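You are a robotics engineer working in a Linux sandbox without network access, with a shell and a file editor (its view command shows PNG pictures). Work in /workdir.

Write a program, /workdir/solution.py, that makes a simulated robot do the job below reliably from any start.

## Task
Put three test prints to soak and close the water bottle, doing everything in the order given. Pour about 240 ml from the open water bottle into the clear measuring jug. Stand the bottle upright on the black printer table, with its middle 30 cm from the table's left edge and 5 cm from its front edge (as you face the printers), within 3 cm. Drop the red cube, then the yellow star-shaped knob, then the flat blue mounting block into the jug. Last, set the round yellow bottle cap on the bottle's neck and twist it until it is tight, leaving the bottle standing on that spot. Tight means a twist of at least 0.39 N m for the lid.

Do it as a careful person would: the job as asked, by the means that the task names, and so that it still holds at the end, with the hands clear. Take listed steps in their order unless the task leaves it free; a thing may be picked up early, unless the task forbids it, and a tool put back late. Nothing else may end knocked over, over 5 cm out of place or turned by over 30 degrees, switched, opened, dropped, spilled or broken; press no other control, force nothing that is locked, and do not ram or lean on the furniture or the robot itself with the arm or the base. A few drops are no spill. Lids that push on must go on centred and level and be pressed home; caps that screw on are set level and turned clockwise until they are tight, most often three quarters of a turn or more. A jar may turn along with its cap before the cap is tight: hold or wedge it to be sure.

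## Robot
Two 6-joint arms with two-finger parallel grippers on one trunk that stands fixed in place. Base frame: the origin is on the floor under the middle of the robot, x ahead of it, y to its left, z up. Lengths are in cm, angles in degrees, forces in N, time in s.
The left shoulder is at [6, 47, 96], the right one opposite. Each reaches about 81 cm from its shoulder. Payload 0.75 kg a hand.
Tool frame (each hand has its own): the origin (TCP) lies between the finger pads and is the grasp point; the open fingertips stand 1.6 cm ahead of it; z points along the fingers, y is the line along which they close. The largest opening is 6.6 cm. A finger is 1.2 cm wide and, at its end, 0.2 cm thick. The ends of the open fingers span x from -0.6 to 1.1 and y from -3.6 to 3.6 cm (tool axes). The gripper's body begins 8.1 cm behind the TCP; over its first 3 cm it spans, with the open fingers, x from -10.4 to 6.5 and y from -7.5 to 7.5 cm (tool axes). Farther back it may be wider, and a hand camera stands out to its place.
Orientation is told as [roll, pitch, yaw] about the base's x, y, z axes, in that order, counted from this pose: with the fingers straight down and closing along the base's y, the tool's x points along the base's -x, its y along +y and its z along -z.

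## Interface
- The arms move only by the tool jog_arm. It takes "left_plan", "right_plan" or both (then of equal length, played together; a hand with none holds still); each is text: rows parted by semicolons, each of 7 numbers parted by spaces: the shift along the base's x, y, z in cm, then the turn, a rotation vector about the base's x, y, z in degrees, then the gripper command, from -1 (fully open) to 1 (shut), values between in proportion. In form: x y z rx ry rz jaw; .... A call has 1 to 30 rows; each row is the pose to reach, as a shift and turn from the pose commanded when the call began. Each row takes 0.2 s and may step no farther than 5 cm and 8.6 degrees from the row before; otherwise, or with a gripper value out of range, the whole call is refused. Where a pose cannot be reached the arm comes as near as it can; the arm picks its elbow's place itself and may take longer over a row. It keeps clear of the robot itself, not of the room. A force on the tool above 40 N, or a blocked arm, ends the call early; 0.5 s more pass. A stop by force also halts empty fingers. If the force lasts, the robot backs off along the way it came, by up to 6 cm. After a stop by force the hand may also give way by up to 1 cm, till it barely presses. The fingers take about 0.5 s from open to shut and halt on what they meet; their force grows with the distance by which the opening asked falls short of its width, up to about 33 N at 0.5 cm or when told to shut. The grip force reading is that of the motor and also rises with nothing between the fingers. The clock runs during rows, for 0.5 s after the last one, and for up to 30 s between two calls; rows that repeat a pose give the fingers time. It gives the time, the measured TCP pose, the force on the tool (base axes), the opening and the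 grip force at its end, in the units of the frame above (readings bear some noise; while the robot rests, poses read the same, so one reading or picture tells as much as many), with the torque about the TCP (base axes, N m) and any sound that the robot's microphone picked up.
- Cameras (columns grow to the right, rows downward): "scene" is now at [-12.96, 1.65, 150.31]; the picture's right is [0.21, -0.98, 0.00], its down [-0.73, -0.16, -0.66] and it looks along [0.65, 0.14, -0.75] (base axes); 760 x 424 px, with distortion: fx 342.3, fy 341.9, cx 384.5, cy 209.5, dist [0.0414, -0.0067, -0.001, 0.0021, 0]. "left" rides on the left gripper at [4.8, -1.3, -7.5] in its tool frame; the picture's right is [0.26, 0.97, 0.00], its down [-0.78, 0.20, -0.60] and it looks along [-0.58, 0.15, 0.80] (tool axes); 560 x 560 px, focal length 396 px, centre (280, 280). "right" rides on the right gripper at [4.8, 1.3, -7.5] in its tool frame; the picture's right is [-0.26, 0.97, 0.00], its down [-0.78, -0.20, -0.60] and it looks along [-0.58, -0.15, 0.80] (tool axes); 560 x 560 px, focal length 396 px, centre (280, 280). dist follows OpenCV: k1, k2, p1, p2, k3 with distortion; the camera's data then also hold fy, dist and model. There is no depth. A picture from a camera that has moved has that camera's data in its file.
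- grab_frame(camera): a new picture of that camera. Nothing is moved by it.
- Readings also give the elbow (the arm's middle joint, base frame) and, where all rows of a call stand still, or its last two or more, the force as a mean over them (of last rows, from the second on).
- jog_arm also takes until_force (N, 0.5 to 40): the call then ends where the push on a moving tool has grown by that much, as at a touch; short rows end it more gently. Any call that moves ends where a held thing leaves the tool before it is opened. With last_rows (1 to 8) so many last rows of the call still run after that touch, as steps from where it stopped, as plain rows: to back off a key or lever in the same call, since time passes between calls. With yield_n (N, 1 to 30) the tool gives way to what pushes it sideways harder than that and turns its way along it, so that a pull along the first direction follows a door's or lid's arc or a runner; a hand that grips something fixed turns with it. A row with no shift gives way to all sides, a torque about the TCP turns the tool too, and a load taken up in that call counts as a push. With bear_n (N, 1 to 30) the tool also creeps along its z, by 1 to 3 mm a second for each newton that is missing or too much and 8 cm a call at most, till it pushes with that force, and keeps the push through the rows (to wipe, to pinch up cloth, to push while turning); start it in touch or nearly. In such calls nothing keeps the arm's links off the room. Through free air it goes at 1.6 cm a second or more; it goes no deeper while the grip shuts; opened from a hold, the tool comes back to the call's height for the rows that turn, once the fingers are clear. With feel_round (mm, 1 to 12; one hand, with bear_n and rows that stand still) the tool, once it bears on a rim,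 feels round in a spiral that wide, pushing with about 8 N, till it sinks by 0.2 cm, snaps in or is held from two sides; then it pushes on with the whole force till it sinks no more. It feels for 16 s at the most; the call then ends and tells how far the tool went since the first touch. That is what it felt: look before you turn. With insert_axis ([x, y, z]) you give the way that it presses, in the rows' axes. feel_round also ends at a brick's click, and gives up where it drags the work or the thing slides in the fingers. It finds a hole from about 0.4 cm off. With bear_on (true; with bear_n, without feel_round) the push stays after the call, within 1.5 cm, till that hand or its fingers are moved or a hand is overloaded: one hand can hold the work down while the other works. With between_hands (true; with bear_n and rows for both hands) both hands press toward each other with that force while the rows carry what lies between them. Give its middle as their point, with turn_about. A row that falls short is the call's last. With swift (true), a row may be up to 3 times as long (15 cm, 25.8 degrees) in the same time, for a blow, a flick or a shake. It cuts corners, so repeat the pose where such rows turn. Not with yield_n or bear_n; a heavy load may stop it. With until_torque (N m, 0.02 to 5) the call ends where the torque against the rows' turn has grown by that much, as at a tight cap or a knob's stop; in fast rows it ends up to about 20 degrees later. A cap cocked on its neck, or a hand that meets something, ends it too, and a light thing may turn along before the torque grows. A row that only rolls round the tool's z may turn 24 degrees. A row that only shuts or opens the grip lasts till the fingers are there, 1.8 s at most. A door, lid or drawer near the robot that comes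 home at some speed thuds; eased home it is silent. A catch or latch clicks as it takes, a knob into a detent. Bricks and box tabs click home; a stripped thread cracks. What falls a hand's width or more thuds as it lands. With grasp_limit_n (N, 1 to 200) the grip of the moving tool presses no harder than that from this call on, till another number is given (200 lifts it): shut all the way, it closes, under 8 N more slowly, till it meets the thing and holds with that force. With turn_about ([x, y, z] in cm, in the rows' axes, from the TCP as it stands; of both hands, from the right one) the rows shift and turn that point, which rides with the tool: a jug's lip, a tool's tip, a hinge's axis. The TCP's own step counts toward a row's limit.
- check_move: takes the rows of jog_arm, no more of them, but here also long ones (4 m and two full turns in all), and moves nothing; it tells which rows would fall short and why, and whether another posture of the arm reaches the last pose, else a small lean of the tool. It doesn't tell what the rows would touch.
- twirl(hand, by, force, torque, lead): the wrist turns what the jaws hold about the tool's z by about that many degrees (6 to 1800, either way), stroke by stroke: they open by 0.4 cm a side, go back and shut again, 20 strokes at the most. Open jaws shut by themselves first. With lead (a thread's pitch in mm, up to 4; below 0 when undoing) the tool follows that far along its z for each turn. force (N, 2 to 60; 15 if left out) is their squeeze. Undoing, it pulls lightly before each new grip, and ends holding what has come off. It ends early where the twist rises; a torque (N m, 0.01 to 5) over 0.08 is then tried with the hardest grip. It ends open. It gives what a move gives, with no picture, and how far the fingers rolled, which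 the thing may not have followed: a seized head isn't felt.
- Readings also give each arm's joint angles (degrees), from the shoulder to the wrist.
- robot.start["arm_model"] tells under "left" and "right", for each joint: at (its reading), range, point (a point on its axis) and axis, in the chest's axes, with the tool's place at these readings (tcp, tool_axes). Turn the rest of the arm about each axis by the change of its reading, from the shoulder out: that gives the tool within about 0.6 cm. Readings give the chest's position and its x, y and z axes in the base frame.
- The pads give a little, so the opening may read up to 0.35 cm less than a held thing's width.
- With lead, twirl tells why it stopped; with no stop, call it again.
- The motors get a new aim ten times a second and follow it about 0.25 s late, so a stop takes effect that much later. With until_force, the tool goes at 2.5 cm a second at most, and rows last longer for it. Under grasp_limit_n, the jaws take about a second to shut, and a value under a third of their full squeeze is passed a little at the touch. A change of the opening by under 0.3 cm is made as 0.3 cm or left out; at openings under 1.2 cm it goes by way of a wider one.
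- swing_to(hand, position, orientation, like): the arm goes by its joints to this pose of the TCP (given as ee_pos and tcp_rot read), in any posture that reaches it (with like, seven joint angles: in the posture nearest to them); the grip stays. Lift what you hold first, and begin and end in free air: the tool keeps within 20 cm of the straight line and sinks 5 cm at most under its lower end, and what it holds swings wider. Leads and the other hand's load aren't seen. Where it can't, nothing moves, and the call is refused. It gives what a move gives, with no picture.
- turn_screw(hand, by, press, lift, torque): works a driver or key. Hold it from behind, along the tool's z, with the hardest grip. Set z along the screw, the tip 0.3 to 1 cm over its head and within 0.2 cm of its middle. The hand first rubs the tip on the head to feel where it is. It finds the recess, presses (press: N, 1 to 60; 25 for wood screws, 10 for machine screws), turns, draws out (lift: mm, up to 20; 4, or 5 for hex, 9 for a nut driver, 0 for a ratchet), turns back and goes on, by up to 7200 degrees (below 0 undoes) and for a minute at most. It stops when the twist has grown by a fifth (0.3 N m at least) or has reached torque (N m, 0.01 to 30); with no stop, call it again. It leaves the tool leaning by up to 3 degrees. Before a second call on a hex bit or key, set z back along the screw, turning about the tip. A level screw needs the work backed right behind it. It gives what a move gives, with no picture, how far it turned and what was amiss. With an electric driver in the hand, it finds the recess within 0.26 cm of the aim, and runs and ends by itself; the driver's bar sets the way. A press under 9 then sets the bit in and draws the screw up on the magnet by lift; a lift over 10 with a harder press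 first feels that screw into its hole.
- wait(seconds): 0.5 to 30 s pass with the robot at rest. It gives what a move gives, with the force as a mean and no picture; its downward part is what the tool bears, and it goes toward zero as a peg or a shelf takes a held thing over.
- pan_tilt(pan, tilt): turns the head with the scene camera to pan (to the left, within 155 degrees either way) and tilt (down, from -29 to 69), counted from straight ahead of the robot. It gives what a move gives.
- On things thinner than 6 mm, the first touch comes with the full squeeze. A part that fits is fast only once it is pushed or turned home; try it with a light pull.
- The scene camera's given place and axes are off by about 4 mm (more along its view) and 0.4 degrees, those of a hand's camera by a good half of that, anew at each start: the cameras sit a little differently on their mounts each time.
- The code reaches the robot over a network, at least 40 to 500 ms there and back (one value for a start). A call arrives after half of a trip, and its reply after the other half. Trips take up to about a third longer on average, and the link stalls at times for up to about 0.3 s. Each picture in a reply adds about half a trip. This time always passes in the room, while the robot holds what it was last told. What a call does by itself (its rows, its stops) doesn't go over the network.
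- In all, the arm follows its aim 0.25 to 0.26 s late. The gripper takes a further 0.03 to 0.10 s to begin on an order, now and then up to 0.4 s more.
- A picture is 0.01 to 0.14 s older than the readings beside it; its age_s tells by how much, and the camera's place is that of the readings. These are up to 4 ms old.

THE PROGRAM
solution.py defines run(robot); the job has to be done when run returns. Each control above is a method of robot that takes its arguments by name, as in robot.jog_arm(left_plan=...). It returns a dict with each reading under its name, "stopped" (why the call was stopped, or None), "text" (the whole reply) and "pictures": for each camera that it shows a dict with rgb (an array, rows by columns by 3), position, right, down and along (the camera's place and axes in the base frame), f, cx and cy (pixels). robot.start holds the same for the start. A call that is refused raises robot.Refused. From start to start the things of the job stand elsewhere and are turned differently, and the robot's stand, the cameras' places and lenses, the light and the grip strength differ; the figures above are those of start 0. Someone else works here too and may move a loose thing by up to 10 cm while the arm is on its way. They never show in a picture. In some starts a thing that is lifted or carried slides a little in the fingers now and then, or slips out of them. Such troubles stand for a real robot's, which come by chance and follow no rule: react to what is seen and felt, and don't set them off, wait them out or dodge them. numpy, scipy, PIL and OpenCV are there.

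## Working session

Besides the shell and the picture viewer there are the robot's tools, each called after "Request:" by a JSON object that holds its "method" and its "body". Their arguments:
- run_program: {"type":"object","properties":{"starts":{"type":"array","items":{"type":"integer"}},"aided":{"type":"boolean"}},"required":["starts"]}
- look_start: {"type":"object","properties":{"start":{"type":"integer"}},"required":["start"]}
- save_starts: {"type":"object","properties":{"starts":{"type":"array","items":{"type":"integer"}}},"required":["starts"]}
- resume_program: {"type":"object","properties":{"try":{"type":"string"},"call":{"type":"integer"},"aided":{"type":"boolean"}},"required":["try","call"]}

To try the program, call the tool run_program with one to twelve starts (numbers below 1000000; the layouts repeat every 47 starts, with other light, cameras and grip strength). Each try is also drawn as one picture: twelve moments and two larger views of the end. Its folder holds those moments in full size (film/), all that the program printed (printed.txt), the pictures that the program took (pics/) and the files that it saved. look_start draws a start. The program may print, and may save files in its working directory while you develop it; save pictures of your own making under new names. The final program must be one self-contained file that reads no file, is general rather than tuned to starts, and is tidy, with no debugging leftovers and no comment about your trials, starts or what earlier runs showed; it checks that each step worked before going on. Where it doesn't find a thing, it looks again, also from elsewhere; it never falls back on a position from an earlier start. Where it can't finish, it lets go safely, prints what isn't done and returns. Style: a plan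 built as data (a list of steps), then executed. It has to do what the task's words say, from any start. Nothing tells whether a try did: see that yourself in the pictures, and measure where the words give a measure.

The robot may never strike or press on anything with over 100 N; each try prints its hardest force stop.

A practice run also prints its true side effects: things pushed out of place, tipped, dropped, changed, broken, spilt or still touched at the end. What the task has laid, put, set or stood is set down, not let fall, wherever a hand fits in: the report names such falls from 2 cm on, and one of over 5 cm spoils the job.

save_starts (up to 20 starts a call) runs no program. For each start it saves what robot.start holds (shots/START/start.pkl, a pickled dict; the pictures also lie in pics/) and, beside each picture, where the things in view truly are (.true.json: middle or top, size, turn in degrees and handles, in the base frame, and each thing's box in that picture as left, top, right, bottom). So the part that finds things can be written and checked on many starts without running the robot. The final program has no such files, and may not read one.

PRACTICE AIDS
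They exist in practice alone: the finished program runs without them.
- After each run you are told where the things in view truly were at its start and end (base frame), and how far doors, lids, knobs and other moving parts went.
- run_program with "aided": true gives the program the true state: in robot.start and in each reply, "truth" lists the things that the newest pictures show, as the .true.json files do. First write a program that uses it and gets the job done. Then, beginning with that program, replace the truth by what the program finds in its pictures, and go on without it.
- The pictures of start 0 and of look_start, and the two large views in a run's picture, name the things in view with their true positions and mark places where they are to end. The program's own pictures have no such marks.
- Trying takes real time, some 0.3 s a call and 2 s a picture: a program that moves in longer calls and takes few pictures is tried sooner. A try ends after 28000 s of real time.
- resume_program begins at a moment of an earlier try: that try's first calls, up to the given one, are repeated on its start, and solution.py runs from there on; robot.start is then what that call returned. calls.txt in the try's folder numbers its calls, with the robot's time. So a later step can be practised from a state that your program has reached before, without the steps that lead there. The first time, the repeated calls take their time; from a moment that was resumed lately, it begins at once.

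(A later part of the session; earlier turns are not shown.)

```bash
cd /workdir; cat src/a_geom* src/b_view* src/c_arm*
```

```text
import copy
from collections import namedtuple
from contextlib import suppress
from itertools import product

import cv2
import numpy as np
from scipy import ndimage, sparse
from scipy.optimize import brentq, least_squares
from scipy.sparse.csgraph import connected_components
from scipy.spatial.transform import Rotation

WATER = 240            # ml
BOTTLE_SPOT = 5, 30    # cm from the table's front edge and from its left edge
TIGHT = 0.39           # N m

HANDS = ("left", "right")
UP = np.array([0.0, 0.0, 1.0])
TOOL_DOWN = np.diag([-1.0, 1.0, -1.0])


def log(*words):
    pass


class Trouble(Exception):
    """A step could not be done."""


# ---------------------------------------------------------------- geometry (cm, degrees)

def turn(vector):
    return Rotation.from_rotvec(np.asarray(vector, float), degrees=True).as_matrix()


def turn_vector(matrix):
    return Rotation.from_matrix(matrix).as_rotvec(degrees=True)


def about(axis, angle):
    """Rotation matrices about the x (0), y (1) or z (2) axis, for one angle or many."""
    angle = np.radians(np.asarray(angle, float))
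    i, j = (axis + 1) % 3, (axis + 2) % 3
    matrix = np.zeros(angle.shape + (3, 3))
    matrix[..., axis, axis] = 1
    matrix[..., i, i] = matrix[..., j, j] = np.cos(angle)
    matrix[..., j, i] = np.sin(angle)
    matrix[..., i, j] = -np.sin(angle)
    return matrix


def tool_axes(heading, dip, roll=0.0):
    """Tool axes for fingers that point along a compass heading, dip degrees below level."""
    return about(2, heading) @ about(1, np.asarray(dip, float) - 90) @ TOOL_DOWN @ about(2, roll)


def level(heading):
    return about(2, heading)[..., 0]


def heading_of(vector):
    return np.degrees(np.arctan2(vector[..., 1], vector[..., 0]))


def norm(vector):
    return np.linalg.norm(vector, axis=-1)


def unit(vector):
    return vector / norm(vector)[..., None]


def wrap(angle, period=360.0):
    return (angle + period / 2) % period - period / 2


def grid(*choices):
    """All combinations of the choices, one array for each."""
    return [values.ravel() for values in np.meshgrid(*choices, indexing="ij")]


class Kinematics:
    """One arm: shoulder yaw and pitch, elbow, and a roll-pitch-roll wrist."""

    JOINTS = [0, 1, 3, 4, 5, 6]

    def __init__(self, start, hand):
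        model = start["arm_model"][hand]
        points = np.array(model["point"])[self.JOINTS]
        upper = points[2] - points[1]
        self.side = np.sign(model["axis"][0][2])
        self.shoulder = points[1] + np.round(start["chest position"], 1)
        self.upper, self.fore = norm(upper), norm(points[4] - points[2])
        self.hand = norm(np.array(model["tcp"]) - points[4])
        outward = upper @ level(self.side * model["at"][0])
        self.bend = np.degrees(np.arctan2(outward, upper[2])) - model["at"][1]
        self.limits = np.array(model["range"])[self.JOINTS]
        self.base = np.eye(3)

    def displaced(self, shift, lean):
        """The same arm with its base shifted, and leaning about x and y."""
        chain = copy.copy(self)
        chain.shoulder, chain.base = self.shoulder + shift, turn([*lean, 0])
        return chain

    def links(self, joints):
        """Elbow, wrist, forearm axes, TCP and tool axes."""
        q = np.moveaxis(np.asarray(joints, float), -1, 0)
        yaw = self.base @ about(2, self.side * q[0])
        elbow = self.shoulder + self.upper * (yaw @ about(1, q[1] + self.bend))[..., 2]
        forearm = yaw @ about(1, q[1] + q[2] - 90)
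        wrist = elbow + self.fore * forearm[..., 0]
        axes = forearm @ about(0, self.side * q[3]) @ about(1, q[4]) @ about(0, self.side * q[5]) @ about(1, 90)
        return elbow, wrist, forearm, wrist + self.hand * axes[..., 2], axes

    def forward(self, joints):
        return self.links(joints)[3:]

    def inverse(self, tcp, axes, bent):
        """Joint angles with the wrist bent down (1) or up (-1); NaN where out of reach."""
        reach = (tcp - self.hand * axes[..., 2] - self.shoulder) @ self.base
        span = norm(reach)
        with np.errstate(invalid="ignore"):
            lift = np.degrees(np.arccos((self.upper ** 2 + span ** 2 - self.fore ** 2) / (2 * self.upper * span)))
            drop = np.degrees(np.arccos((self.fore ** 2 + span ** 2 - self.upper ** 2) / (2 * self.fore * span)))
        rise, yaw = np.degrees(np.arcsin(reach[..., 2] / span)), heading_of(reach)
        pitch = 90 - rise - lift - self.bend
        forearm = self.base @ about(2, yaw) @ about(1, drop - rise)
        m = np.swapaxes(forearm, -1, -2) @ axes @ about(1, -90)
        wrist = np.degrees([np.arctan2(bent * m[..., 1, 0], -bent * m[..., 2, 0]),
                            bent * np.arccos(np.clip(m[..., 0, 0], -1, 1)),
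                            np.arctan2(bent * m[..., 0, 1], bent * m[..., 0, 2])])
        return np.stack([self.side * yaw, pitch, drop - rise + 90 - pitch,
                         self.side * wrist[0], wrist[1], self.side * wrist[2]], -1)

    def refine(self, tcp, axes, joints):
        """The joint angles near the given ones that put the tool at this pose."""
        def error(q):
            place, turned = self.forward(q)
            return np.r_[place - tcp, 0.1 * turn_vector(turned @ axes.T), 0.003 * (q - joints)]
        return least_squares(error, joints, method="lm").x
# ---------------------------------------------------------------- pictures and self-calibration

class View:
    """A picture with the place and axes of its camera."""

    def __init__(self, name, picture, joints=None, opening=0.0):
        self.name, self.rgb, self.joints, self.opening = name, picture["rgb"], joints, opening
        self.place = np.array(picture["position"], float)
        self.axes = Rotation.from_matrix(np.array([picture[k] for k in ("right", "down", "along")]).T).as_matrix()
        self.told = self.place, self.axes
        self.focal = np.array([picture["f"], picture.get("fy", picture["f"])])
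        self.centre = np.array([picture["cx"], picture["cy"]]) - 0.5
        self.distortion = np.array(picture.get("dist", np.zeros(5)), float)
        self.grey = cv2.cvtColor(self.rgb, cv2.COLOR_RGB2GRAY)
        self.clear = np.full(self.grey.shape, 255, np.uint8)
        self.features, self.maps = None, {}

    def project(self, points):
        local = (np.asarray(points, float) - self.place) @ self.axes
        depth = np.maximum(local[..., 2], 0.1)
        x, y = local[..., 0] / depth, local[..., 1] / depth
        if self.distortion.any():
            k1, k2, p1, p2, k3 = self.distortion
            r2 = np.minimum(x * x + y * y, 4.0)
            gain = 1 + r2 * (k1 + r2 * (k2 + r2 * k3))
            x, y = (x * gain + 2 * p1 * x * y + p2 * (r2 + 2 * x * x),
                    y * gain + 2 * p2 * x * y + p1 * (r2 + 2 * y * y))
        return np.stack([x, y], -1) * self.focal + self.centre

    def flat(self, pixels):
        """Pixels as undistorted coordinates at unit depth."""
        scaled = (np.asarray(pixels, float) - self.centre) / self.focal
        return cv2.undistortPoints(scaled.reshape(-1, 1, 2), np.eye(3), self.distortion).reshape(scaled.shape)

    def rays(self, pixels):
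        flat = self.flat(pixels)
        return unit(np.concatenate([flat, np.ones_like(flat[..., :1])], -1) @ self.axes.T)

    def at_height(self, pixels, height):
        rays = self.rays(pixels)
        return self.place + rays * ((height - self.place[2]) / np.minimum(rays[..., 2], -1e-3))[..., None]

    def sample(self, image, pixels):
        """Interpolated values of an image at these pixels; 0 outside it."""
        flat = np.clip(np.asarray(pixels, np.float32).reshape(-1, 2), -10, 5000)
        grid = np.concatenate([flat, np.zeros((-len(flat) % 512, 2), np.float32)]).reshape(-1, 512, 2)
        values = cv2.remap(image, grid, None, cv2.INTER_LINEAR).reshape((-1,) + image.shape[2:])
        return values[:len(flat)].reshape(np.shape(pixels)[:-1] + image.shape[2:])

    def sees(self, pixels):
        return self.sample(self.clear, pixels) == 255

    def cover(self, points, margin=4):
        """Marks the outline of these points as hidden."""
        ahead = points[(points - self.place) @ self.axes[:, 2] > 0.1]
        if len(ahead) > 2:
            hull = cv2.convexHull(np.clip(self.project(ahead), -3e4, 3e4).astype(np.int32))
            cv2.fillConvexPoly(self.clear, hull, 0)
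            cv2.polylines(self.clear, [hull], True, 0, 2 * margin)

    def cover_balls(self, centres, radii):
        depths = (centres - self.place) @ self.axes[:, 2]
        for pixel, size in zip(self.project(centres[depths > radii]), (radii / depths)[depths > radii]):
            cv2.circle(self.clear, np.clip(pixel, -3e4, 3e4).astype(int).tolist(), int(1.15 * size * self.focal[0]), 0, -1)

    def keypoints(self):
        """SIFT points found in the picture as redrawn from straight above, where level surfaces look alike."""
        if self.features is None:
            def ground(cells):
                return np.concatenate([cells * 0.1 + [20, -45], np.full(cells.shape[:-1] + (1,), 80.0)], -1)

            pixels = self.project(ground(np.stack(np.meshgrid(np.arange(620), np.arange(760)), -1)))
            above = self.sample(cv2.GaussianBlur(self.grey, (0, 0), 0.6), pixels)
            usable = cv2.erode(self.sees(pixels).astype(np.uint8), np.ones((9, 9)))
            sift = cv2.SIFT_create(2500, contrastThreshold=0.01, enable_precise_upscale=True)
            spots = {(p.pt, p.size, p.octave) for p in sift.detect(above, usable)}
            points, marks = sift.compute(above, [cv2.KeyPoint(*pt, size, 0, 0, octave) for pt, size, octave in sorted(spots)])
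            self.features = np.zeros((0, 2)), np.zeros((0, 128), np.float32)
            if len(points) > 8:
                self.features = (self.flat(self.project(ground(np.array([p.pt for p in points])))),
                                 np.sqrt(marks / np.maximum(marks.sum(1, keepdims=True), 1)))
        return self.features


def matches(first, second):
    """Index pairs of the keypoints that two views share."""
    (flat_a, marks_a), (flat_b, marks_b) = first.keypoints(), second.keypoints()
    if min(len(flat_a), len(flat_b)) < 20:
        return []
    likeness = marks_a @ marks_b.T
    a, b = np.arange(len(flat_a)), likeness.argmax(1)
    best, mutual = likeness[a, b], likeness.argmax(0)[b] == a
    likeness[a, b] = 0
    keep = mutual & (1 - best < 0.7 * (1 - likeness.max(1)))
    a, b = a[keep], b[keep]
    if len(a) < 20:
        return []
    _, agree = cv2.findEssentialMat(flat_a[a], flat_b[b], np.eye(3), cv2.USAC_MAGSAC, 0.999, 1.2 / first.focal[0])
    if agree is None or np.count_nonzero(agree) < 20:
        return []
    return list(zip(a[agree[:, 0] > 0], b[agree[:, 0] > 0]))


def sightings(views):
    """For each sighting of a point seen in several views: view number, point number, coordinates."""
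    first = np.cumsum([0] + [len(view.keypoints()[0]) for view in views])
    links = np.array([(first[i] + a, first[j] + b) for i in range(len(views)) for j in range(i)
                      for a, b in matches(views[i], views[j])]).reshape(-1, 2)
    graph = sparse.coo_matrix((np.ones(len(links)), links.T), shape=(first[-1], first[-1]))
    point = connected_components(graph, directed=False)[1]
    view = np.repeat(np.arange(len(views)), np.diff(first))
    count = np.bincount(point)
    distinct = np.bincount(np.unique(point * len(views) + view) // len(views))
    keep = ((count > 1) & (count == distinct))[point]
    flat = np.concatenate([v.keypoints()[0] for v in views])
    return view[keep], np.unique(point[keep], return_inverse=True)[1], flat[keep]


def summed(index, values, count):
    total = np.zeros((count,) + values.shape[1:])
    np.add.at(total, index, values)
    return total


def block_matrix(rows, columns, blocks, shape):
    i, j = np.indices(blocks.shape[1:])
    i, j = rows[:, None, None] * blocks.shape[1] + i, columns[:, None, None] * blocks.shape[2] + j
    return sparse.csr_matrix((blocks.ravel(), (i.ravel(), j.ravel())), shape=shape)


def table_points(points):
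    """Which of the points lie on the table top: the most crowded level plane near the front."""
    near = (points[:, 0] > 20) & (points[:, 0] < 48) & (np.abs(points[:, 1]) < 35) & (np.abs(points[:, 2] - 72) < 10)
    if near.sum() < 30:
        raise Trouble("the table top is not seen")
    heights = points[near, 2]
    top = heights[np.argmax((np.abs(heights - heights[:, None]) < 0.3).sum(1))]
    basis, plane = np.c_[points[:, :2], np.ones(len(points))], np.array([0, 0, top])
    for band in (0.6, 0.3, 0.2, 0.15):
        on = np.abs(basis @ plane - points[:, 2]) < band
        plane = np.linalg.lstsq(basis[on & near], points[on & near, 2], rcond=None)[0]
    return on & (points[:, 0] > 20) & (points[:, 0] < 70)


def adjust_bundle(views, model_pose, spread):
    """Fits the errors of joints and camera mounts, and the views' poses, to the points they share.

    The table top is taken to be level. Returns the errors, the table's points, and how many
    sightings fit in each view."""
    cam, pt, flat = sightings(views)
    if len(pt) < 200:
        raise Trouble("the pictures share too few points")
    cams, pts, errors = len(views), pt.max() + 1, np.zeros(len(spread))
    slack = np.tile(np.repeat([0.03, np.radians(0.04)], 3), cams)
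    for view in views:
        view.place, view.axes = model_pose(view, errors)

    def off_model(trial):
        poses = [model_pose(view, trial) for view in views]
        return np.concatenate([np.r_[view.place - place, np.radians(turn_vector(view.axes @ axes.T))]
                               for view, (place, axes) in zip(views, poses)]) / slack

    on_table = np.zeros(pts, bool)
    for noise in (40, 30, 20, 12, 8, 5, 3, 2, 1.5, 1, 0.8, 0.7, 0.6, 0.6, 0.6, 0.6):
        place, axes = np.array([v.place for v in views])[cam], np.array([v.axes for v in views])[cam]
        if noise > 1:
            ray = unit(np.einsum("nij,nj->ni", axes, np.c_[flat, np.ones(len(flat))]))
            across = np.eye(3) * 1.0001 - ray[:, :, None] * ray[:, None]
            target = across @ (place + 50 * ray)[..., None]
            points = np.linalg.solve(summed(pt, across, pts), summed(pt, target, pts))[..., 0]
        if noise == 0.7:
            on_table = table_points(points) & (np.bincount(pt) > 2)
        sight = points[pt] - place
        local = np.einsum("nji,nj->ni", axes, sight)
        depth = np.maximum(local[:, 2:], 3)
        miss = 400 * (local[:, :2] / depth - flat)
        weight = ((local[:, 2] > 3) / (noise ** 2 + (miss ** 2).sum(1)))[:, None, None]
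        by_point = (400 / depth)[..., None] * (axes[:, :, :2] - axes[:, :, 2:] * (local[:, :2] / depth)[:, None]).mT
        by_camera = np.concatenate([-by_point, np.cross(by_point, sight[:, None])], 2)
        level_weight = on_table / 0.06 ** 2
        lift = points[:, 2] - points[:, 2] @ on_table / max(on_table.sum(), 1)
        point_normal = summed(pt, weight * by_point.mT @ by_point, pts) + 1e-3 * np.eye(3)
        point_normal[:, 2, 2] += level_weight
        point_pull = summed(pt, weight * by_point.mT @ miss[..., None], pts).ravel() + np.outer(level_weight * lift, UP).ravel()
        inverse = block_matrix(np.arange(pts), np.arange(pts), np.linalg.inv(point_normal), (3 * pts, 3 * pts))

        # The unknowns besides the points: the views' poses, the table's height, the errors.
        shared = sparse.vstack([block_matrix(cam, pt, weight * by_camera.mT @ by_point, (6 * cams, 3 * pts)),
                                sparse.csr_matrix(-np.outer(level_weight, UP).reshape(1, -1))])
        own = sparse.block_diag([block_matrix(cam, cam, weight * by_camera.mT @ by_camera, (6 * cams, 6 * cams)),
                                 [[level_weight.sum() + 1e-6]]])
        own_pull = np.r_[summed(cam, weight * by_camera.mT @ miss[..., None], cams).ravel(), -level_weight @ lift]
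        off, split = off_model(errors), 6 * cams + 1
        by_error = np.array([off_model(errors + 0.01 * e) - off for e in np.eye(len(errors))]).T / 0.01
        tie = np.c_[np.diag(1 / slack), np.zeros(6 * cams), by_error]
        normal, pull = tie.T @ tie, tie.T @ off
        normal[:split, :split] += (own - shared @ inverse @ shared.T).toarray()
        normal[split:, split:] += np.diag(spread ** -2.0)
        pull += np.r_[own_pull - shared @ (inverse @ point_pull), errors / spread ** 2]
        step = -np.linalg.solve(normal, pull)
        errors = errors + step[split:]
        points = points - (inverse @ (point_pull + shared.T @ step[:split])).reshape(-1, 3)
        for view, change in zip(views, step[:6 * cams].reshape(-1, 6)):
            view.place, view.axes = view.place + change[:3], turn(np.degrees(change[3:])) @ view.axes
    return errors, points[on_table], np.bincount(cam, norm(miss) < 1.2, cams)
# ---------------------------------------------------------------- the arms

MAX_OPENING = 6.6
STRAIGHT_WRIST = 14.0
STRAIGHT_ELBOW, FOLDED_ELBOW = 20.0, 155.0
FRICTION_BAND = np.array([0.25, 1.8, 0.65, 0.5, 0.6, 0.4])
# How far off an arm may be: six joints, the camera's place and axes, the base's place and lean.
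ERROR_SPREAD = np.array([1.0, 0.7, 0.7, 3.0, 3.0, 3.0] + [0.2] * 3 + [0.2] * 3 + [0.6, 0.3, 0.1, 0.25, 0.25])
SCENE_SPREAD = np.array([0.5] * 3 + [0.4] * 3)


def finger_outline(side, opening):
    """Corners of one finger in the tool frame."""
    return np.array([[x, side * (opening / 2 + y), z] for z, xs, ys in (
        (1.6, (-0.6, 0.6), (0, 0.3)), (-4.0, (-1.6, 2.0), (0, 3.0)), (-6.0, (-2.0, 2.4), (0, 4.0)))
        for x in xs for y in ys])


class Arm:
    """One arm with its hand camera. Joint angles and poses are the true ones unless called read."""

    def __init__(self, robot, name):
        self.robot, self.name = robot, name
        self.chain = self.nominal = Kinematics(robot.start, name)
        self.errors = np.zeros(len(ERROR_SPREAD))
        self.mount, self.window, self.held = None, None, None
        self.jaw, self.sense = -1.0, np.zeros(6)
        self.note(robot.start)
        self.command = self.read.copy()

    def note(self, reply):
        """Takes over the readings of a reply."""
        name = self.name
        axes = Rotation.from_euler("xyz", reply[name + "_tcp_rot"], degrees=True).as_matrix() @ TOOL_DOWN
        rough = np.array(reply[name + "_joint angles"])[Kinematics.JOINTS]
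        self.read = self.nominal.refine(np.array(reply[name + "_ee_pos"]), axes, rough)
        self.opening, self.time = reply[name + "_width"], reply["time_s"]
        self.force, self.torque = np.array(reply[name + "_contact_force"]), np.array(reply[name + "_wrist_torque"])
        return reply

    @property
    def joints(self):
        return self.read + self.errors[:6]

    @property
    def pose(self):
        return self.chain.forward(self.joints)

    @property
    def load(self):
        """Balls (x, y, z, radius) in the tool frame that enclose what the hand holds."""
        return self.held.balls() if self.held else np.zeros((0, 4))

    def learn_mount(self, start):
        model, view = start["arm_model"][self.name], View(self.name, start["pictures"][self.name])
        axes = Rotation.from_matrix(np.array(model["tool_axes"]).T).as_matrix()
        self.mount = axes.T @ (view.place - start[self.name + "_ee_pos"]), axes.T @ view.axes
        self.window = view
        view.place, view.axes = self.mount
        for side in (-1, 1):
            view.cover(finger_outline(side, MAX_OPENING), 12)

    def camera_pose(self, read, errors):
        tcp, axes = self.nominal.displaced(errors[12:15], errors[15:]).forward(read + errors[:6])
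        return tcp + axes @ (self.mount[0] + errors[6:9]), axes @ turn(errors[9:12]) @ self.mount[1]

    def correct(self, errors):
        self.errors, self.chain = errors, self.nominal.displaced(errors[12:15], errors[15:])

    def view_of(self, picture):
        view = View(self.name, picture, opening=self.opening)
        axes = view.axes @ self.mount[1].T
        tcp = view.place - axes @ self.mount[0]
        view.joints = self.nominal.refine(tcp, axes, self.read)
        for side in (-1, 1):
            view.cover(tcp + finger_outline(side, self.opening) @ axes.T, 12)
        view.place, view.axes = self.camera_pose(view.joints, self.errors)
        return view

    def look(self):
        return self.view_of(self.robot.grab_frame(camera=self.name)["pictures"][self.name])

    def look_at_fingers(self):
        """A view whose camera is placed in the tool frame."""
        view = self.look()
        view.place, view.axes = self.mount[0] + self.errors[6:9], turn(self.errors[9:12]) @ self.mount[1]
        return view

    def rest(self, seconds=0.5):
        return self.note(self.robot.wait(seconds=seconds))

    def jog(self, commands, **options):
        """Plays these commanded joint angles as rows. Returns whether a touch that was asked for ended the move."""
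        commands = np.vstack([self.command, commands])
        parts = np.ceil(self.row_cost(commands, 4.6, 8.2) + 1e-9).astype(int)
        commands = np.vstack([np.linspace(a, b, n + 1)[1:] for a, b, n in zip(commands, commands[1:], parts)])
        while len(commands):
            tcp, axes = self.nominal.forward(self.command)
            count = min(30, np.searchsorted(np.cumsum(self.row_cost(np.vstack([self.command, commands]), 99, 170)), 1))
            places, turns = self.nominal.forward(commands[:count])
            rows = np.c_[places - tcp, turn_vector(turns @ axes.T), np.full(count, self.jaw)]
            plan = ";".join(" ".join(f"{value:.3f}" for value in row) for row in rows)
            reply = self.note(self.robot.jog_arm(**{self.name + "_plan": plan}, **options))
            self.command, commands = commands[count - 1], commands[count:]
            if self.was_stopped(reply, "until_force" in options or "until_torque" in options):
                return True
        return False

    def was_stopped(self, reply, feeling=False):
        if not reply["stopped"] and np.abs(self.command - self.read).max() < 10:
            return False
        self.command, self.sense = self.read.copy(), np.zeros(6)
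        if not (feeling and reply["stopped"]):
            raise Trouble(f"the {self.name} arm stopped: {reply['stopped'] or 'it fell short'}")
        return True

    def row_cost(self, path, speed, spin):
        """How many rows each step of a path takes at speed cm and spin degrees a row."""
        tcp, axes = self.chain.forward(path)
        return np.maximum(norm(np.diff(tcp, axis=0)) / speed, norm(turn_vector(axes[1:] @ axes[:-1].mT)) / spin)

    def swing(self, joints):
        """Goes to a posture by the joints, which also takes the wrist through its straight position."""
        command = self.compensated([joints])[0]
        tcp, axes = self.nominal.forward(command)
        angles = Rotation.from_matrix(axes @ TOOL_DOWN.T).as_euler("xyz", degrees=True)
        reply = self.note(self.robot.swing_to(hand=self.name, position=tcp.tolist(), orientation=angles.tolist(),
                                              like=np.insert(command, 2, 0).tolist()))
        self.command = command
        self.was_stopped(reply)

    def compensated(self, path, share=1.0):
        """Commands that make the joints follow a path in spite of their sag and a share of their friction."""
        lead, at, commands = np.clip(self.command - self.read, -5, 5), self.joints, []
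        for joints in path:
            moves = np.abs(joints - at) > 0.1
            sense = np.where(moves, np.sign(joints - at), self.sense)
            lead = lead + share * (sense - self.sense) * FRICTION_BAND / 2
            self.sense, at = sense, np.where(moves, joints, at)
            commands.append(joints - self.errors[:6] + lead)
        return np.clip(commands, *self.chain.limits.T)

    def paced(self, path, speed, spin):
        """The path at one posture a row, easing in and out, at most speed cm and spin degrees a row."""
        path = np.vstack([self.joints, path])
        cost = np.maximum(self.row_cost(path, speed, spin), np.abs(np.diff(path, axis=0)).max(1) / 9)
        along = np.r_[0, np.cumsum(cost + 1e-6)]
        count = int(np.ceil(along[-1] + min(along[-1], 2)))
        pace = np.minimum(1, (np.minimum(np.arange(count), np.arange(count)[::-1]) + 1) / 3)
        return np.array([np.interp(np.cumsum(pace) / pace.sum() * along[-1], along, q) for q in path.T]).T

    def follow(self, path, speed=3.0, spin=6.0, **options):
        """Moves through a dense list of postures, at one speed or one for each."""
        speed = np.broadcast_to(speed, len(path))
        straight = np.flatnonzero(np.abs(np.array(path)[:-1, 4]) < STRAIGHT_WRIST)
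        if not len(straight):
            return self.jog(self.compensated(self.paced(path, speed, spin)), **options)
        first = straight[0]
        last = first + np.count_nonzero(straight - np.arange(len(straight)) == first)
        if first:
            self.follow(path[:first], speed[:first], spin)
        self.swing(path[last])
        return last + 1 < len(path) and self.follow(path[last + 1:], speed[last + 1:], spin, **options)

    def settle(self, joints, within=0.15, tries=6):
        """Nudges the arm until the TCP is this near to where the posture puts it; its height counts half."""
        tcp, axes = self.chain.forward(joints)
        for _ in range(tries):
            place, turned = self.pose
            if norm((place - tcp) * [1, 1, 0.5]) < within and norm(turn_vector(turned @ axes.T)) < 8 * within:
                break
            self.jog(np.repeat(self.compensated([joints], np.array([0.5, 1, 0.5, 0.4, 0.4, 0.4])), 3, 0))

    def grip(self, opening, force=None):
        self.jaw = 1 - 2 * opening / MAX_OPENING
        return self.jog([self.command] * 4, **({"grasp_limit_n": force} if force else {}))

    def line(self, tcp, axes, start=None):
        """Postures along the straight way to a pose; None where the joints cannot go that way."""
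        start = self.joints if start is None else start
        place, turned = self.chain.forward(start)
        spin = turn_vector(axes @ turned.T)
        share = np.linspace(0, 1, int(max(norm(tcp - place) / 0.7, norm(spin) / 2)) + 2)[1:, None]
        return self.track(place + share * (tcp - place), turn(share * spin) @ turned, start)

    def track(self, places, turns, start):
        """Postures for a dense list of poses that begins near a posture; None if there are none."""
        path = self.chain.inverse(places, turns, np.sign(start[4]))
        steps = np.abs(np.diff(np.vstack([start, path]), axis=0))
        return path if self.workable(path).all() and steps.max() < 15 else None

    def allowed(self, joints, margin=5.0):
        low, high = self.chain.limits.T
        return ((joints > low + margin) & (joints < high - margin)).all(-1)

    def workable(self, joints, margin=5.0):
        return (self.allowed(joints, margin) & (np.abs(joints[..., 4]) > STRAIGHT_WRIST + margin / 2)
                & (joints[..., 2] > STRAIGHT_ELBOW + margin) & (joints[..., 2] < FOLDED_ELBOW - margin))

    @property
    def bent(self):
        return np.sign(self.joints[4])

    def reach(self, tcp, axes, speed=2.0, spin=5.0, within=None, **options):
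        """Moves the tool along a straight line. Returns whether a touch that was asked for ended the move."""
        path = self.line(tcp, axes)
        if path is None:
            raise Trouble(f"the {self.name} arm cannot go straight to {np.round(tcp)}")
        stopped = self.follow(path, speed, spin, **options)
        if within and not stopped:
            self.rest()
            self.settle(path[-1], within)
        return stopped

    def roll(self, angle, spin, **options):
        """Turns the last joint alone, by spin degrees a row. Returns whether a stop that was asked for ended it."""
        step = np.array([0, 0, 0, 0, 0, self.chain.side * angle])
        self.sense[5] = np.sign(step[5])
        return self.jog(self.command + np.linspace(0, 1, int(abs(angle) / spin) + 2)[1:, None] * step, **options)


def between(first, last, step):
    """Postures evenly spaced between two, the last one included."""
    return np.linspace(first, last, int(np.abs(last - first).max() / step) + 2)[1:]


def calibrate(arms, views):
    """Finds the errors of the arms and cameras. Returns points of the table top."""
    size = len(ERROR_SPREAD)
    share = {"left": slice(0, size), "right": slice(size, 2 * size), "scene": slice(2 * size, None)}

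    def model_pose(view, errors):
        own = errors[share[view.name]]
        if view.name == "scene":
            place, axes = view.told
            return place + axes @ own[:3], axes @ turn(own[3:])
        return arms[view.name].camera_pose(view.joints, own)

    errors, points, support = adjust_bundle(views, model_pose, np.r_[ERROR_SPREAD, ERROR_SPREAD, SCENE_SPREAD])
    for name in HANDS:
        arms[name].correct(errors[share[name]])
    log("support", support.astype(int), errors[:6], errors[size:size + 6])
    return points
```

```bash
cd /workdir; cat src/d_room* src/e_find*
```

```text
# ---------------------------------------------------------------- keeping clear

# Balls (x, y, z, radius) in the tool frame that enclose the shut fingers, and the rest of the hand.
FINGER_BALLS = np.array([(x, side * y, z, r) for side in (-1, 1) for x, y, z, r in (
    (-0.35, 0.15, 1.3, 0.3), (0.35, 0.15, 1.3, 0.3), (-0.4, 0.35, 0.3, 0.45), (0.4, 0.35, 0.3, 0.45),
    (-0.5, 0.7, -1.0, 0.7), (0.6, 0.7, -1.0, 0.7), (-0.6, 1.1, -2.6, 1.1), (0.8, 1.1, -2.6, 1.1),
    (-0.6, 1.6, -4.6, 1.6), (1.0, 1.6, -4.6, 1.6), (0.0, 2.0, -6.8, 2.3))])
HAND_BALLS = np.array([(x, y, -9.6, 1.9) for x in (-1.6, 1.6) for y in (-5.8, -3, 0, 3, 5.8)]
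                      + [(4.8, -1.3, -8.5, 2.0), (4.8, 1.3, -8.5, 2.0), (-8.2, 0, -11.5, 3.3), (-4, 0, -13, 2.5),
                         (0, 0, -13.5, 3.8), (0, 0, -17, 3.5), (0, 0, -20, 3.5)])


def arm_balls(arm, joints, opening):
    """Centres and radii of balls that enclose the load, fingers, hand and forearm, for one posture or many."""
    elbow, wrist, _, tcp, axes = arm.chain.links(joints)
    balls = np.vstack([arm.load, FINGER_BALLS, HAND_BALLS])
    spread = np.r_[np.zeros(len(arm.load)), np.sign(FINGER_BALLS[:, 1]) / 2, np.zeros(len(HAND_BALLS))]
    local = balls[:, :3] + np.multiply.outer(opening, np.outer(spread, [0, 1, 0]))
    share = np.linspace(0, 1, 6)[:-1, None]
    centres = [tcp[..., None, :] + local @ axes.mT, elbow[..., None, :] + share * (wrist - elbow)[..., None, :]]
    return np.concatenate(centres, -2), np.r_[balls[:, 3], np.full(len(share), 4.0)]


class Box:
    def __init__(self, low, high, origin=np.zeros(3), heading=0.0):
        low, high = np.array(low, float), np.array(high, float)
        self.axes, self.half = about(2, heading), (high - low) / 2
        self.middle = origin + self.axes @ (high + low) / 2

    def distance(self, points):
        beyond = np.abs((points - self.middle) @ self.axes) - self.half
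        return norm(np.maximum(beyond, 0)) + np.minimum(beyond.max(-1), 0)


class Round:
    """An upright body of revolution; its profile lists (height, radius) from the foot up."""

    def __init__(self, foot, profile, hollow=False):
        self.foot, self.profile, self.hollow = foot, np.array(profile, float), hollow

    def distance(self, points):
        height = points[..., 2] - self.foot[2]
        aside = norm(points[..., :2] - self.foot[:2]) - np.interp(height, *self.profile.T)
        aside, above = np.abs(aside) if self.hollow else aside, height - self.profile[-1, 0]
        return np.where(above > 0, np.hypot(above, np.maximum(aside, 0)), np.maximum(aside, above))


class Balls:
    def __init__(self, centres, radii):
        self.centres, self.radii = centres, radii

    def distance(self, points):
        squares = (points ** 2).sum(-1)[..., None] + (self.centres ** 2).sum(-1) - 2 * points @ self.centres.T
        return (np.sqrt(np.maximum(squares, 0)) - self.radii).min(-1)


def clearance(arm, joints, obstacles, opening, handled=()):
    """Least distance from the arm to the obstacles. The fingers and their load may touch what is handled."""
    centres, radii = arm_balls(arm, joints, opening)
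    bodies_from = [(body, 0) for body in obstacles] + [(body, len(arm.load) + len(FINGER_BALLS)) for body in handled]
    return np.min([(body.distance(centres[..., first:, :]) - radii[first:]).min(-1) for body, first in bodies_from], 0)


def free_way(arm, goal, obstacles, margin=2.0):
    """Postures from the present one to the goal that keep clear of the obstacles; two random trees find detours."""
    ends, chance = np.array([arm.joints, goal]), np.random.default_rng(int(arm.time))
    room_at_ends = clearance(arm, ends, obstacles, arm.opening) - 0.2

    def clear(first, last):
        path = between(first, last, 1.0)
        needed = np.minimum(margin, (room_at_ends + 0.04 * np.abs(path[:, None] - ends).max(-1)).min(1))
        needed[np.abs(path[:, 4]) < STRAIGHT_WRIST] = 2.5 * margin
        elbow = np.clip(path[:, 2], min(STRAIGHT_ELBOW + 5, *ends[:, 2] - 1), max(FOLDED_ELBOW, *ends[:, 2] + 1))
        return (elbow == path[:, 2]).all() and all(
            (clearance(arm, path[::step], obstacles, arm.opening) > needed[::step]).all() for step in (8, 1))

    def nearest(tree, joints):
        return tree[norm((np.array([branch[-1] for branch in tree]) - joints) * [3, 3, 2, 1, 1, 0.5]).argmin()]

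    stops, trees = list(ends) if clear(*ends) else None, ([[ends[0]]], [[ends[1]]])
    for count in range(0 if stops else 4000):
        grown, other = trees[count % 2], trees[1 - count % 2]
        aim = ends[0] + chance.uniform() * (ends[1] - ends[0]) + chance.normal(size=6) * min(15 + count / 20, 50)
        branch = nearest(grown, aim - [0, 10, 10, 0, 0, 0])
        step = np.clip(aim - [0, 10, 10, 0, 0, 0], *(arm.chain.limits + [6, -6]).T) - branch[-1]
        stop = branch[-1] + step * min(1, chance.uniform(5, 40) / np.abs(step).max())
        if clear(branch[-1], stop):
            grown.append(branch + [stop])
            if clear(stop, nearest(other, stop)[-1]):
                stops = (grown[-1] + nearest(other, stop)[::-1])[::1 - 2 * (count % 2)]
                break
    if not stops:
        raise Trouble(f"no free way for the {arm.name} arm")
    path, at = [], 0
    while at < len(stops) - 1:
        last = next(i for i in range(len(stops) - 1, at, -1) if i == at + 1 or clear(stops[at], stops[i]))
        path, at = path + list(between(stops[at], stops[last], 2.0)), last


BOTTLE_PROFILE = [(0, 3.2), (13.5, 3.2), (19, 1.4), (19.4, 1.65), (21.3, 1.65)]
JUG_HEIGHT = 14.5


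def bodies(name, foot, heading):
    """The obstacles that a thing makes."""
    if name == "bottle":
        return [Round(foot, BOTTLE_PROFILE)]
    if name == "jug":
        return [Round(foot, [(0, 4.95), (JUG_HEIGHT + 0.1, 5.95)], hollow=True),
                Box((5.5, -0.9, 3), (10.3, 0.9, 13.6), foot, heading), Box((-7.2, -1.5, 11.5), (-5.6, 1.5, 14.6), foot, heading)]
    if name == "cube":
        return [Box((-1.5, -1.5, 0), (1.5, 1.5, 3), foot, heading)]
    if name == "mount":
        return [Box((-2.5, -2, 0), (2.5, 2, 1.2), foot, heading), Round(foot, [(0, 0.9), (2.7, 0.9)])]
    if name == "knob":
        return [Round(foot, [(0, 2.4), (1.3, 2.4), (1.4, 0.9), (2.6, 0.9)])]
    return [Round(foot, [(0, 1.6), (1.3, 1.6)])]


class Room:
    """The furniture around the table's front left corner, and where each thing was last seen."""

    FURNITURE = [((21.3, -33.5, 0), (70, -6, 9.6)), ((20, -21.5, 0), (22, -12.5, 7)),  # small printer: bed, belt housing
                 ((18, -20.2, 0), (22, -15.5, 6.8)),                                  # its belt knob and cable
                 ((24, -48, 0), (70, -33, 8)), ((36, -200, 0), (70, 2, 70)),          # its display; both gantries
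                 ((0, -200, 0), (70, -57.5, 9.6)), ((27, -70, 0), (70, -52, 40)),     # large printer: bed, upright
                 ((14, 14, -76), (80, 90, 2)), ((22, 22, 0), (80, 90, 30)),           # cart with the spool dryer
                 ((1.4, -41.2, 0), (8.8, -36.4, 2)), ((5.3, -51.3, 0), (13.3, -41.3, 2.7))]  # other prints
    PLATFORM = Box((-60, -100, 0), (17.5, 100, 83.5))

    def __init__(self, corner, heading):
        self.corner, self.heading, self.things = corner, heading, {}
        self.table = Box((0, -200, -76), (100, 0, 0), corner, heading)
        self.furniture = [self.PLATFORM] + [Box(*box, corner, heading) for box in self.FURNITURE]

    def spot(self, from_front, from_left):
        return self.corner + np.multiply.outer(from_front, level(self.heading)) + np.multiply.outer(from_left, level(self.heading - 90))

    def bodies(self, names):
        return [body for name in names for body in ([self.table] if name == "table" else bodies(name, *self.things[name]))]

    def obstacles(self, *without):
        return self.furniture + self.bodies(name for name in ["table", *self.things] if name not in without)
# ---------------------------------------------------------------- finding things

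def ramp(values, zero, one):
    return np.clip((values - zero) / (one - zero), 0, 1)


def evidence(view, kind):
    """How much each pixel looks like this kind of surface, from 0 to 1."""
    if kind not in view.maps:
        red, green, blue = np.moveaxis(np.log(cv2.GaussianBlur(view.rgb.astype(np.float32), (0, 0), 0.7) + 6), -1, 0)
        if kind == "red":
            found = ramp(red - green, 0.25, 0.55) * ramp(green - blue, 0.5, 0.3)
        elif kind == "blue":
            found = ramp(blue - red, 0.0, 0.5)
        elif kind == "yellow":
            found = ramp(green - blue, 0.28, 0.65) * ramp(red - green, -0.14, -0.04) * ramp(red - green, 0.6, 0.4)
        elif kind == "pale yellow":
            found = np.maximum(evidence(view, "yellow"), 0.9 * ramp(np.exp(np.minimum(red, green)), 150, 240))
        elif kind == "label":
            found = np.maximum(ramp(green, 4.8, 5.3), ramp(green - np.maximum(red, blue), 0.15, 0.4) * ramp(green, 4.0, 4.5))
        else:
            disc = cv2.getStructuringElement(cv2.MORPH_ELLIPSE, (9, 9))
            found = ramp(cv2.morphologyEx(green, cv2.MORPH_TOPHAT, disc), 0, 0.25)
        view.maps[kind] = found.astype(np.float32)
    return view.maps[kind]


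def rectangle(length, width):
    def radius(angle):
        return 0.5 / np.maximum(np.abs(np.cos(np.radians(angle))) / length, np.abs(np.sin(np.radians(angle))) / width)
    return radius


def lobed(middle, lobe, count):
    return lambda angle: middle + lobe * np.cos(np.radians(count * angle))


def circle(radius):
    return lambda angle: np.full(np.shape(angle), radius)


def spouted(radius, spout):
    return lambda angle: radius + spout / (1 + (wrap(angle - 180) / 19) ** 2) ** 1.5


class Prism:
    """An upright part of a thing between two heights, with one kind of surface."""

    def __init__(self, kind, radius, low, high):
        self.kind, self.radius, self.low, self.high = kind, radius, low, high

    def probes(self, view, foot, heading, step):
        """Pairs of points just inside and just outside the edge that this view would see."""
        angle = np.arange(0, 360, 7.5)
        inward = np.array([1, 0, -1])[:, None, None] * UP - level(angle + heading)
        edge = (foot + self.radius(angle)[:, None] * level(angle + heading)
                + np.linspace(self.low, self.high, 3)[:, None, None] * UP)
        if self.kind == "line":
            return np.vstack([edge[1], edge[1]]), np.vstack([edge[1] + 0.6 * inward[1], edge[1] - 0.6 * inward[1]])
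        inward[..., 2] *= min(1, (self.high - self.low) / (2 * step))
        inner, outer = (edge + step * inward).reshape(-1, 3), (edge - step * inward).reshape(-1, 3)
        sight = (outer - view.place)[:, None]
        nearest = ((foot - view.place)[:2] @ sight[..., :2].mT) / norm(sight[..., :2]) ** 2
        ray = view.place - foot + sight * (nearest + np.linspace(-3, 3, 41) / norm(sight[..., :2]))[..., None]
        rise = (foot[2] + np.linspace(self.low, self.high, 9) - view.place[2]) / (sight[..., 2] + 1e-9)
        ray = np.concatenate([ray, view.place - foot + sight * rise[..., None]], 1)
        hit = (np.abs(ray[..., 2] - (self.low + self.high) / 2) < (self.high - self.low) / 2 + 1e-6) & (
            norm(ray[..., :2]) < self.radius(heading_of(ray) - heading))
        return inner[~hit.any(1)], outer[~hit.any(1)]

    def contrast(self, view, foot, heading, step, shifts):
        """For each shift of the thing: the contrast across its edge, and how much of the edge is seen."""
        inner, outer = (view.project(points + shifts[:, None]) for points in self.probes(view, foot, heading, step))
        if not inner.size:
            return np.zeros((2, len(shifts)))
        seen, image = view.sees(inner) & view.sees(outer), evidence(view, self.kind)
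        return np.array([((view.sample(image, inner) - view.sample(image, outer)) * seen).mean(1), seen.mean(1)])

    def shows_in(self, view, foot):
        rim = foot + self.high * UP + self.radius(0.0) * level(np.arange(0, 360, 30))
        return view.sees(view.project(rim)).any()

    def guesses(self, views, region, height, count):
        """The likeliest places in a region (lowest and highest x, y), by a rough look."""
        cells = np.stack(np.meshgrid(*(np.arange(a, b, 0.25) for a, b in zip(*region)), [height], indexing="ij"), -1)[:, :, 0]
        radii = self.radius(np.arange(360.0))
        away = norm(np.indices((65, 65)).T - 32) * 0.25
        inside, around = away < radii.min(), np.abs(away - radii.max() - 0.8) < 0.3
        if self.kind == "line":
            inside, around = np.abs(away - radii.min()) < 0.2, np.abs(np.abs(away - radii.min()) - 0.8) < 0.2
        total, seen = 0, 0.2 * len(views)
        for view in views:
            pixels = view.project(cells + UP * (self.low + self.high) / 2)
            visible = view.sees(pixels)
            total, seen = total + view.sample(evidence(view, self.kind), pixels) * visible, seen + visible
        kernel = inside / inside.sum() - around / around.sum()
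        score = cv2.filter2D(total / seen, -1, kernel, borderType=cv2.BORDER_CONSTANT)
        peaks = score == ndimage.maximum_filter(score, 9)
        return cells[peaks][np.argsort(-score[peaks])[:count]]


Found = namedtuple("Found", "foot heading quality")


class Outline:
    """The parts by which a thing is known, and the turn after which it looks the same (0: round)."""

    def __init__(self, parts, symmetry=0):
        self.parts, self.symmetry = parts, symmetry

    def fit(self, views, foot, steps=(0.3, 0.15, 0.07)):
        """The place and heading near a guess that fit the pictures best, and how well (0 to 1)."""
        pairs = [(part, view) for part in self.parts for view in views if part.shows_in(view, foot)]
        headings = np.arange(0, max(self.symmetry, 1), 15.0)
        heading, quality = 0.0, 0.0
        for step in steps if pairs else ():
            shifts = step * np.stack(np.meshgrid(np.arange(-3, 4), np.arange(-3, 4), [0]), -1).reshape(-1, 3)
            total, seen = np.sum([[part.contrast(view, foot, h, step, shifts) for h in headings]
                                  for part, view in pairs], 0).swapaxes(0, 1)
            score = total / np.maximum(seen, len(self.parts) * (0.5 + 0.2 * len(views)))
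            weight = np.maximum(score - score.max() + 0.03 * abs(score.max()) + 1e-9, 0)
            best = headings[score.max(1).argmax()]
            heading = best + weight.sum(1) @ wrap(headings - best, self.symmetry or 360) / weight.sum()
            foot, quality = foot + weight.sum(0) @ shifts / weight.sum(), max(quality, score.max())
            headings = heading + (np.arange(-2, 3) * 15 * step if self.symmetry else np.zeros(1))
        return Found(foot, heading, quality)

    def search(self, views, region, height):
        rough = [self.fit(views, foot, (0.3,)) for foot in self.parts[0].guesses(views, region, height, 4)]
        return self.fit(views, max(rough, key=lambda found: found.quality).foot)


OUTLINES = {
    "bottle": Outline([Prism("yellow", circle(1.6), 19.55, 19.9), Prism("label", circle(3.25), 5.5, 11.05)]),
    "jug": Outline([Prism("line", spouted(5.85, 1.18), 14.47, 14.47)], 360),
    "cube": Outline([Prism("red", rectangle(3, 3), 0, 3)], 90),
    "knob": Outline([Prism("pale yellow", lobed(2.18, 0.27, 6), 0.1, 1.2)], 60),
    "mount": Outline([Prism("blue", rectangle(5, 4.05), 0.05, 1.2)], 180),
    "cap": Outline([Prism("pale yellow", circle(1.61), 0, 1.15)]),
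}

PRINTS = {"cube": "red", "knob": "yellow", "mount": "blue"}
RECOGNISED = {"bottle": 0.2, "jug": 0.2, "cube": 0.35, "knob": 0.35, "mount": 0.35, "cap": 0.35}


def floats(name, views, jug):
    """Whether most views agree that something of this print's colour is in the jug."""
    heading, radius, height = grid(np.arange(0, 360, 10), np.arange(0.5, 4.6, 0.5), np.arange(1, 7, 0.5))
    points = jug + radius[:, None] * level(heading) + height[:, None] * UP
    shown = np.ma.stack([np.ma.array(view.sample(evidence(view, PRINTS[name]), view.project(points)),
                                     mask=~view.sees(view.project(points))) for view in views])
    log("floats", name, (shown.filled(0) > 0.6).mean(1), np.mean(np.ma.median(shown, 0).filled(0) > 0.3))
    return np.mean(np.ma.median(shown, 0).filled(0) > 0.3) > 0.02


def tableness(views, points):
    """High where points lie on the bare table top, which is light and looks alike from all sides."""
    shades = []
    for view in views:
        pixels = view.project(points)
        shades.append(np.ma.array(np.log(view.sample(view.rgb, pixels)[..., 0] + 6.0), mask=~view.sees(pixels)))
    shades = np.ma.stack(shades)
    return np.ma.median(shades, 0) - shades.std(0)


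def find_corner(views, height):
    """The table's front left corner and its heading."""
    def edge(origin, inward, offsets, span):
        points = origin + offsets[:, None, None] * level(inward) + span[:, None] * level(inward + 90)
        fading = np.exp(-np.arange(20) / 5)
        profile = np.ma.median(tableness(views, points), 1)
        steps = np.convolve(profile.filled(profile.max()), np.r_[fading[::-1], -fading] / fading.sum(), "valid")
        return steps.max(), origin + offsets[steps.argmax() + 20] * level(inward), inward

    fronts = [edge(np.array([0, -9, height]), heading, np.arange(17, 46, 0.1), np.arange(-19, 19, 0.5))
              for heading in range(-6, 7, 2)]
    front, middle, heading = max(fronts, key=lambda found: found[0] - 0.02 * abs(found[2]))
    side, corner, _ = edge(middle, heading - 90, np.arange(-46, -12, 0.1), np.arange(1, 22, 0.25))
    if min(front, side) < 0.15:
        raise Trouble("the table's edges are not seen")
    return corner, float(heading)
```

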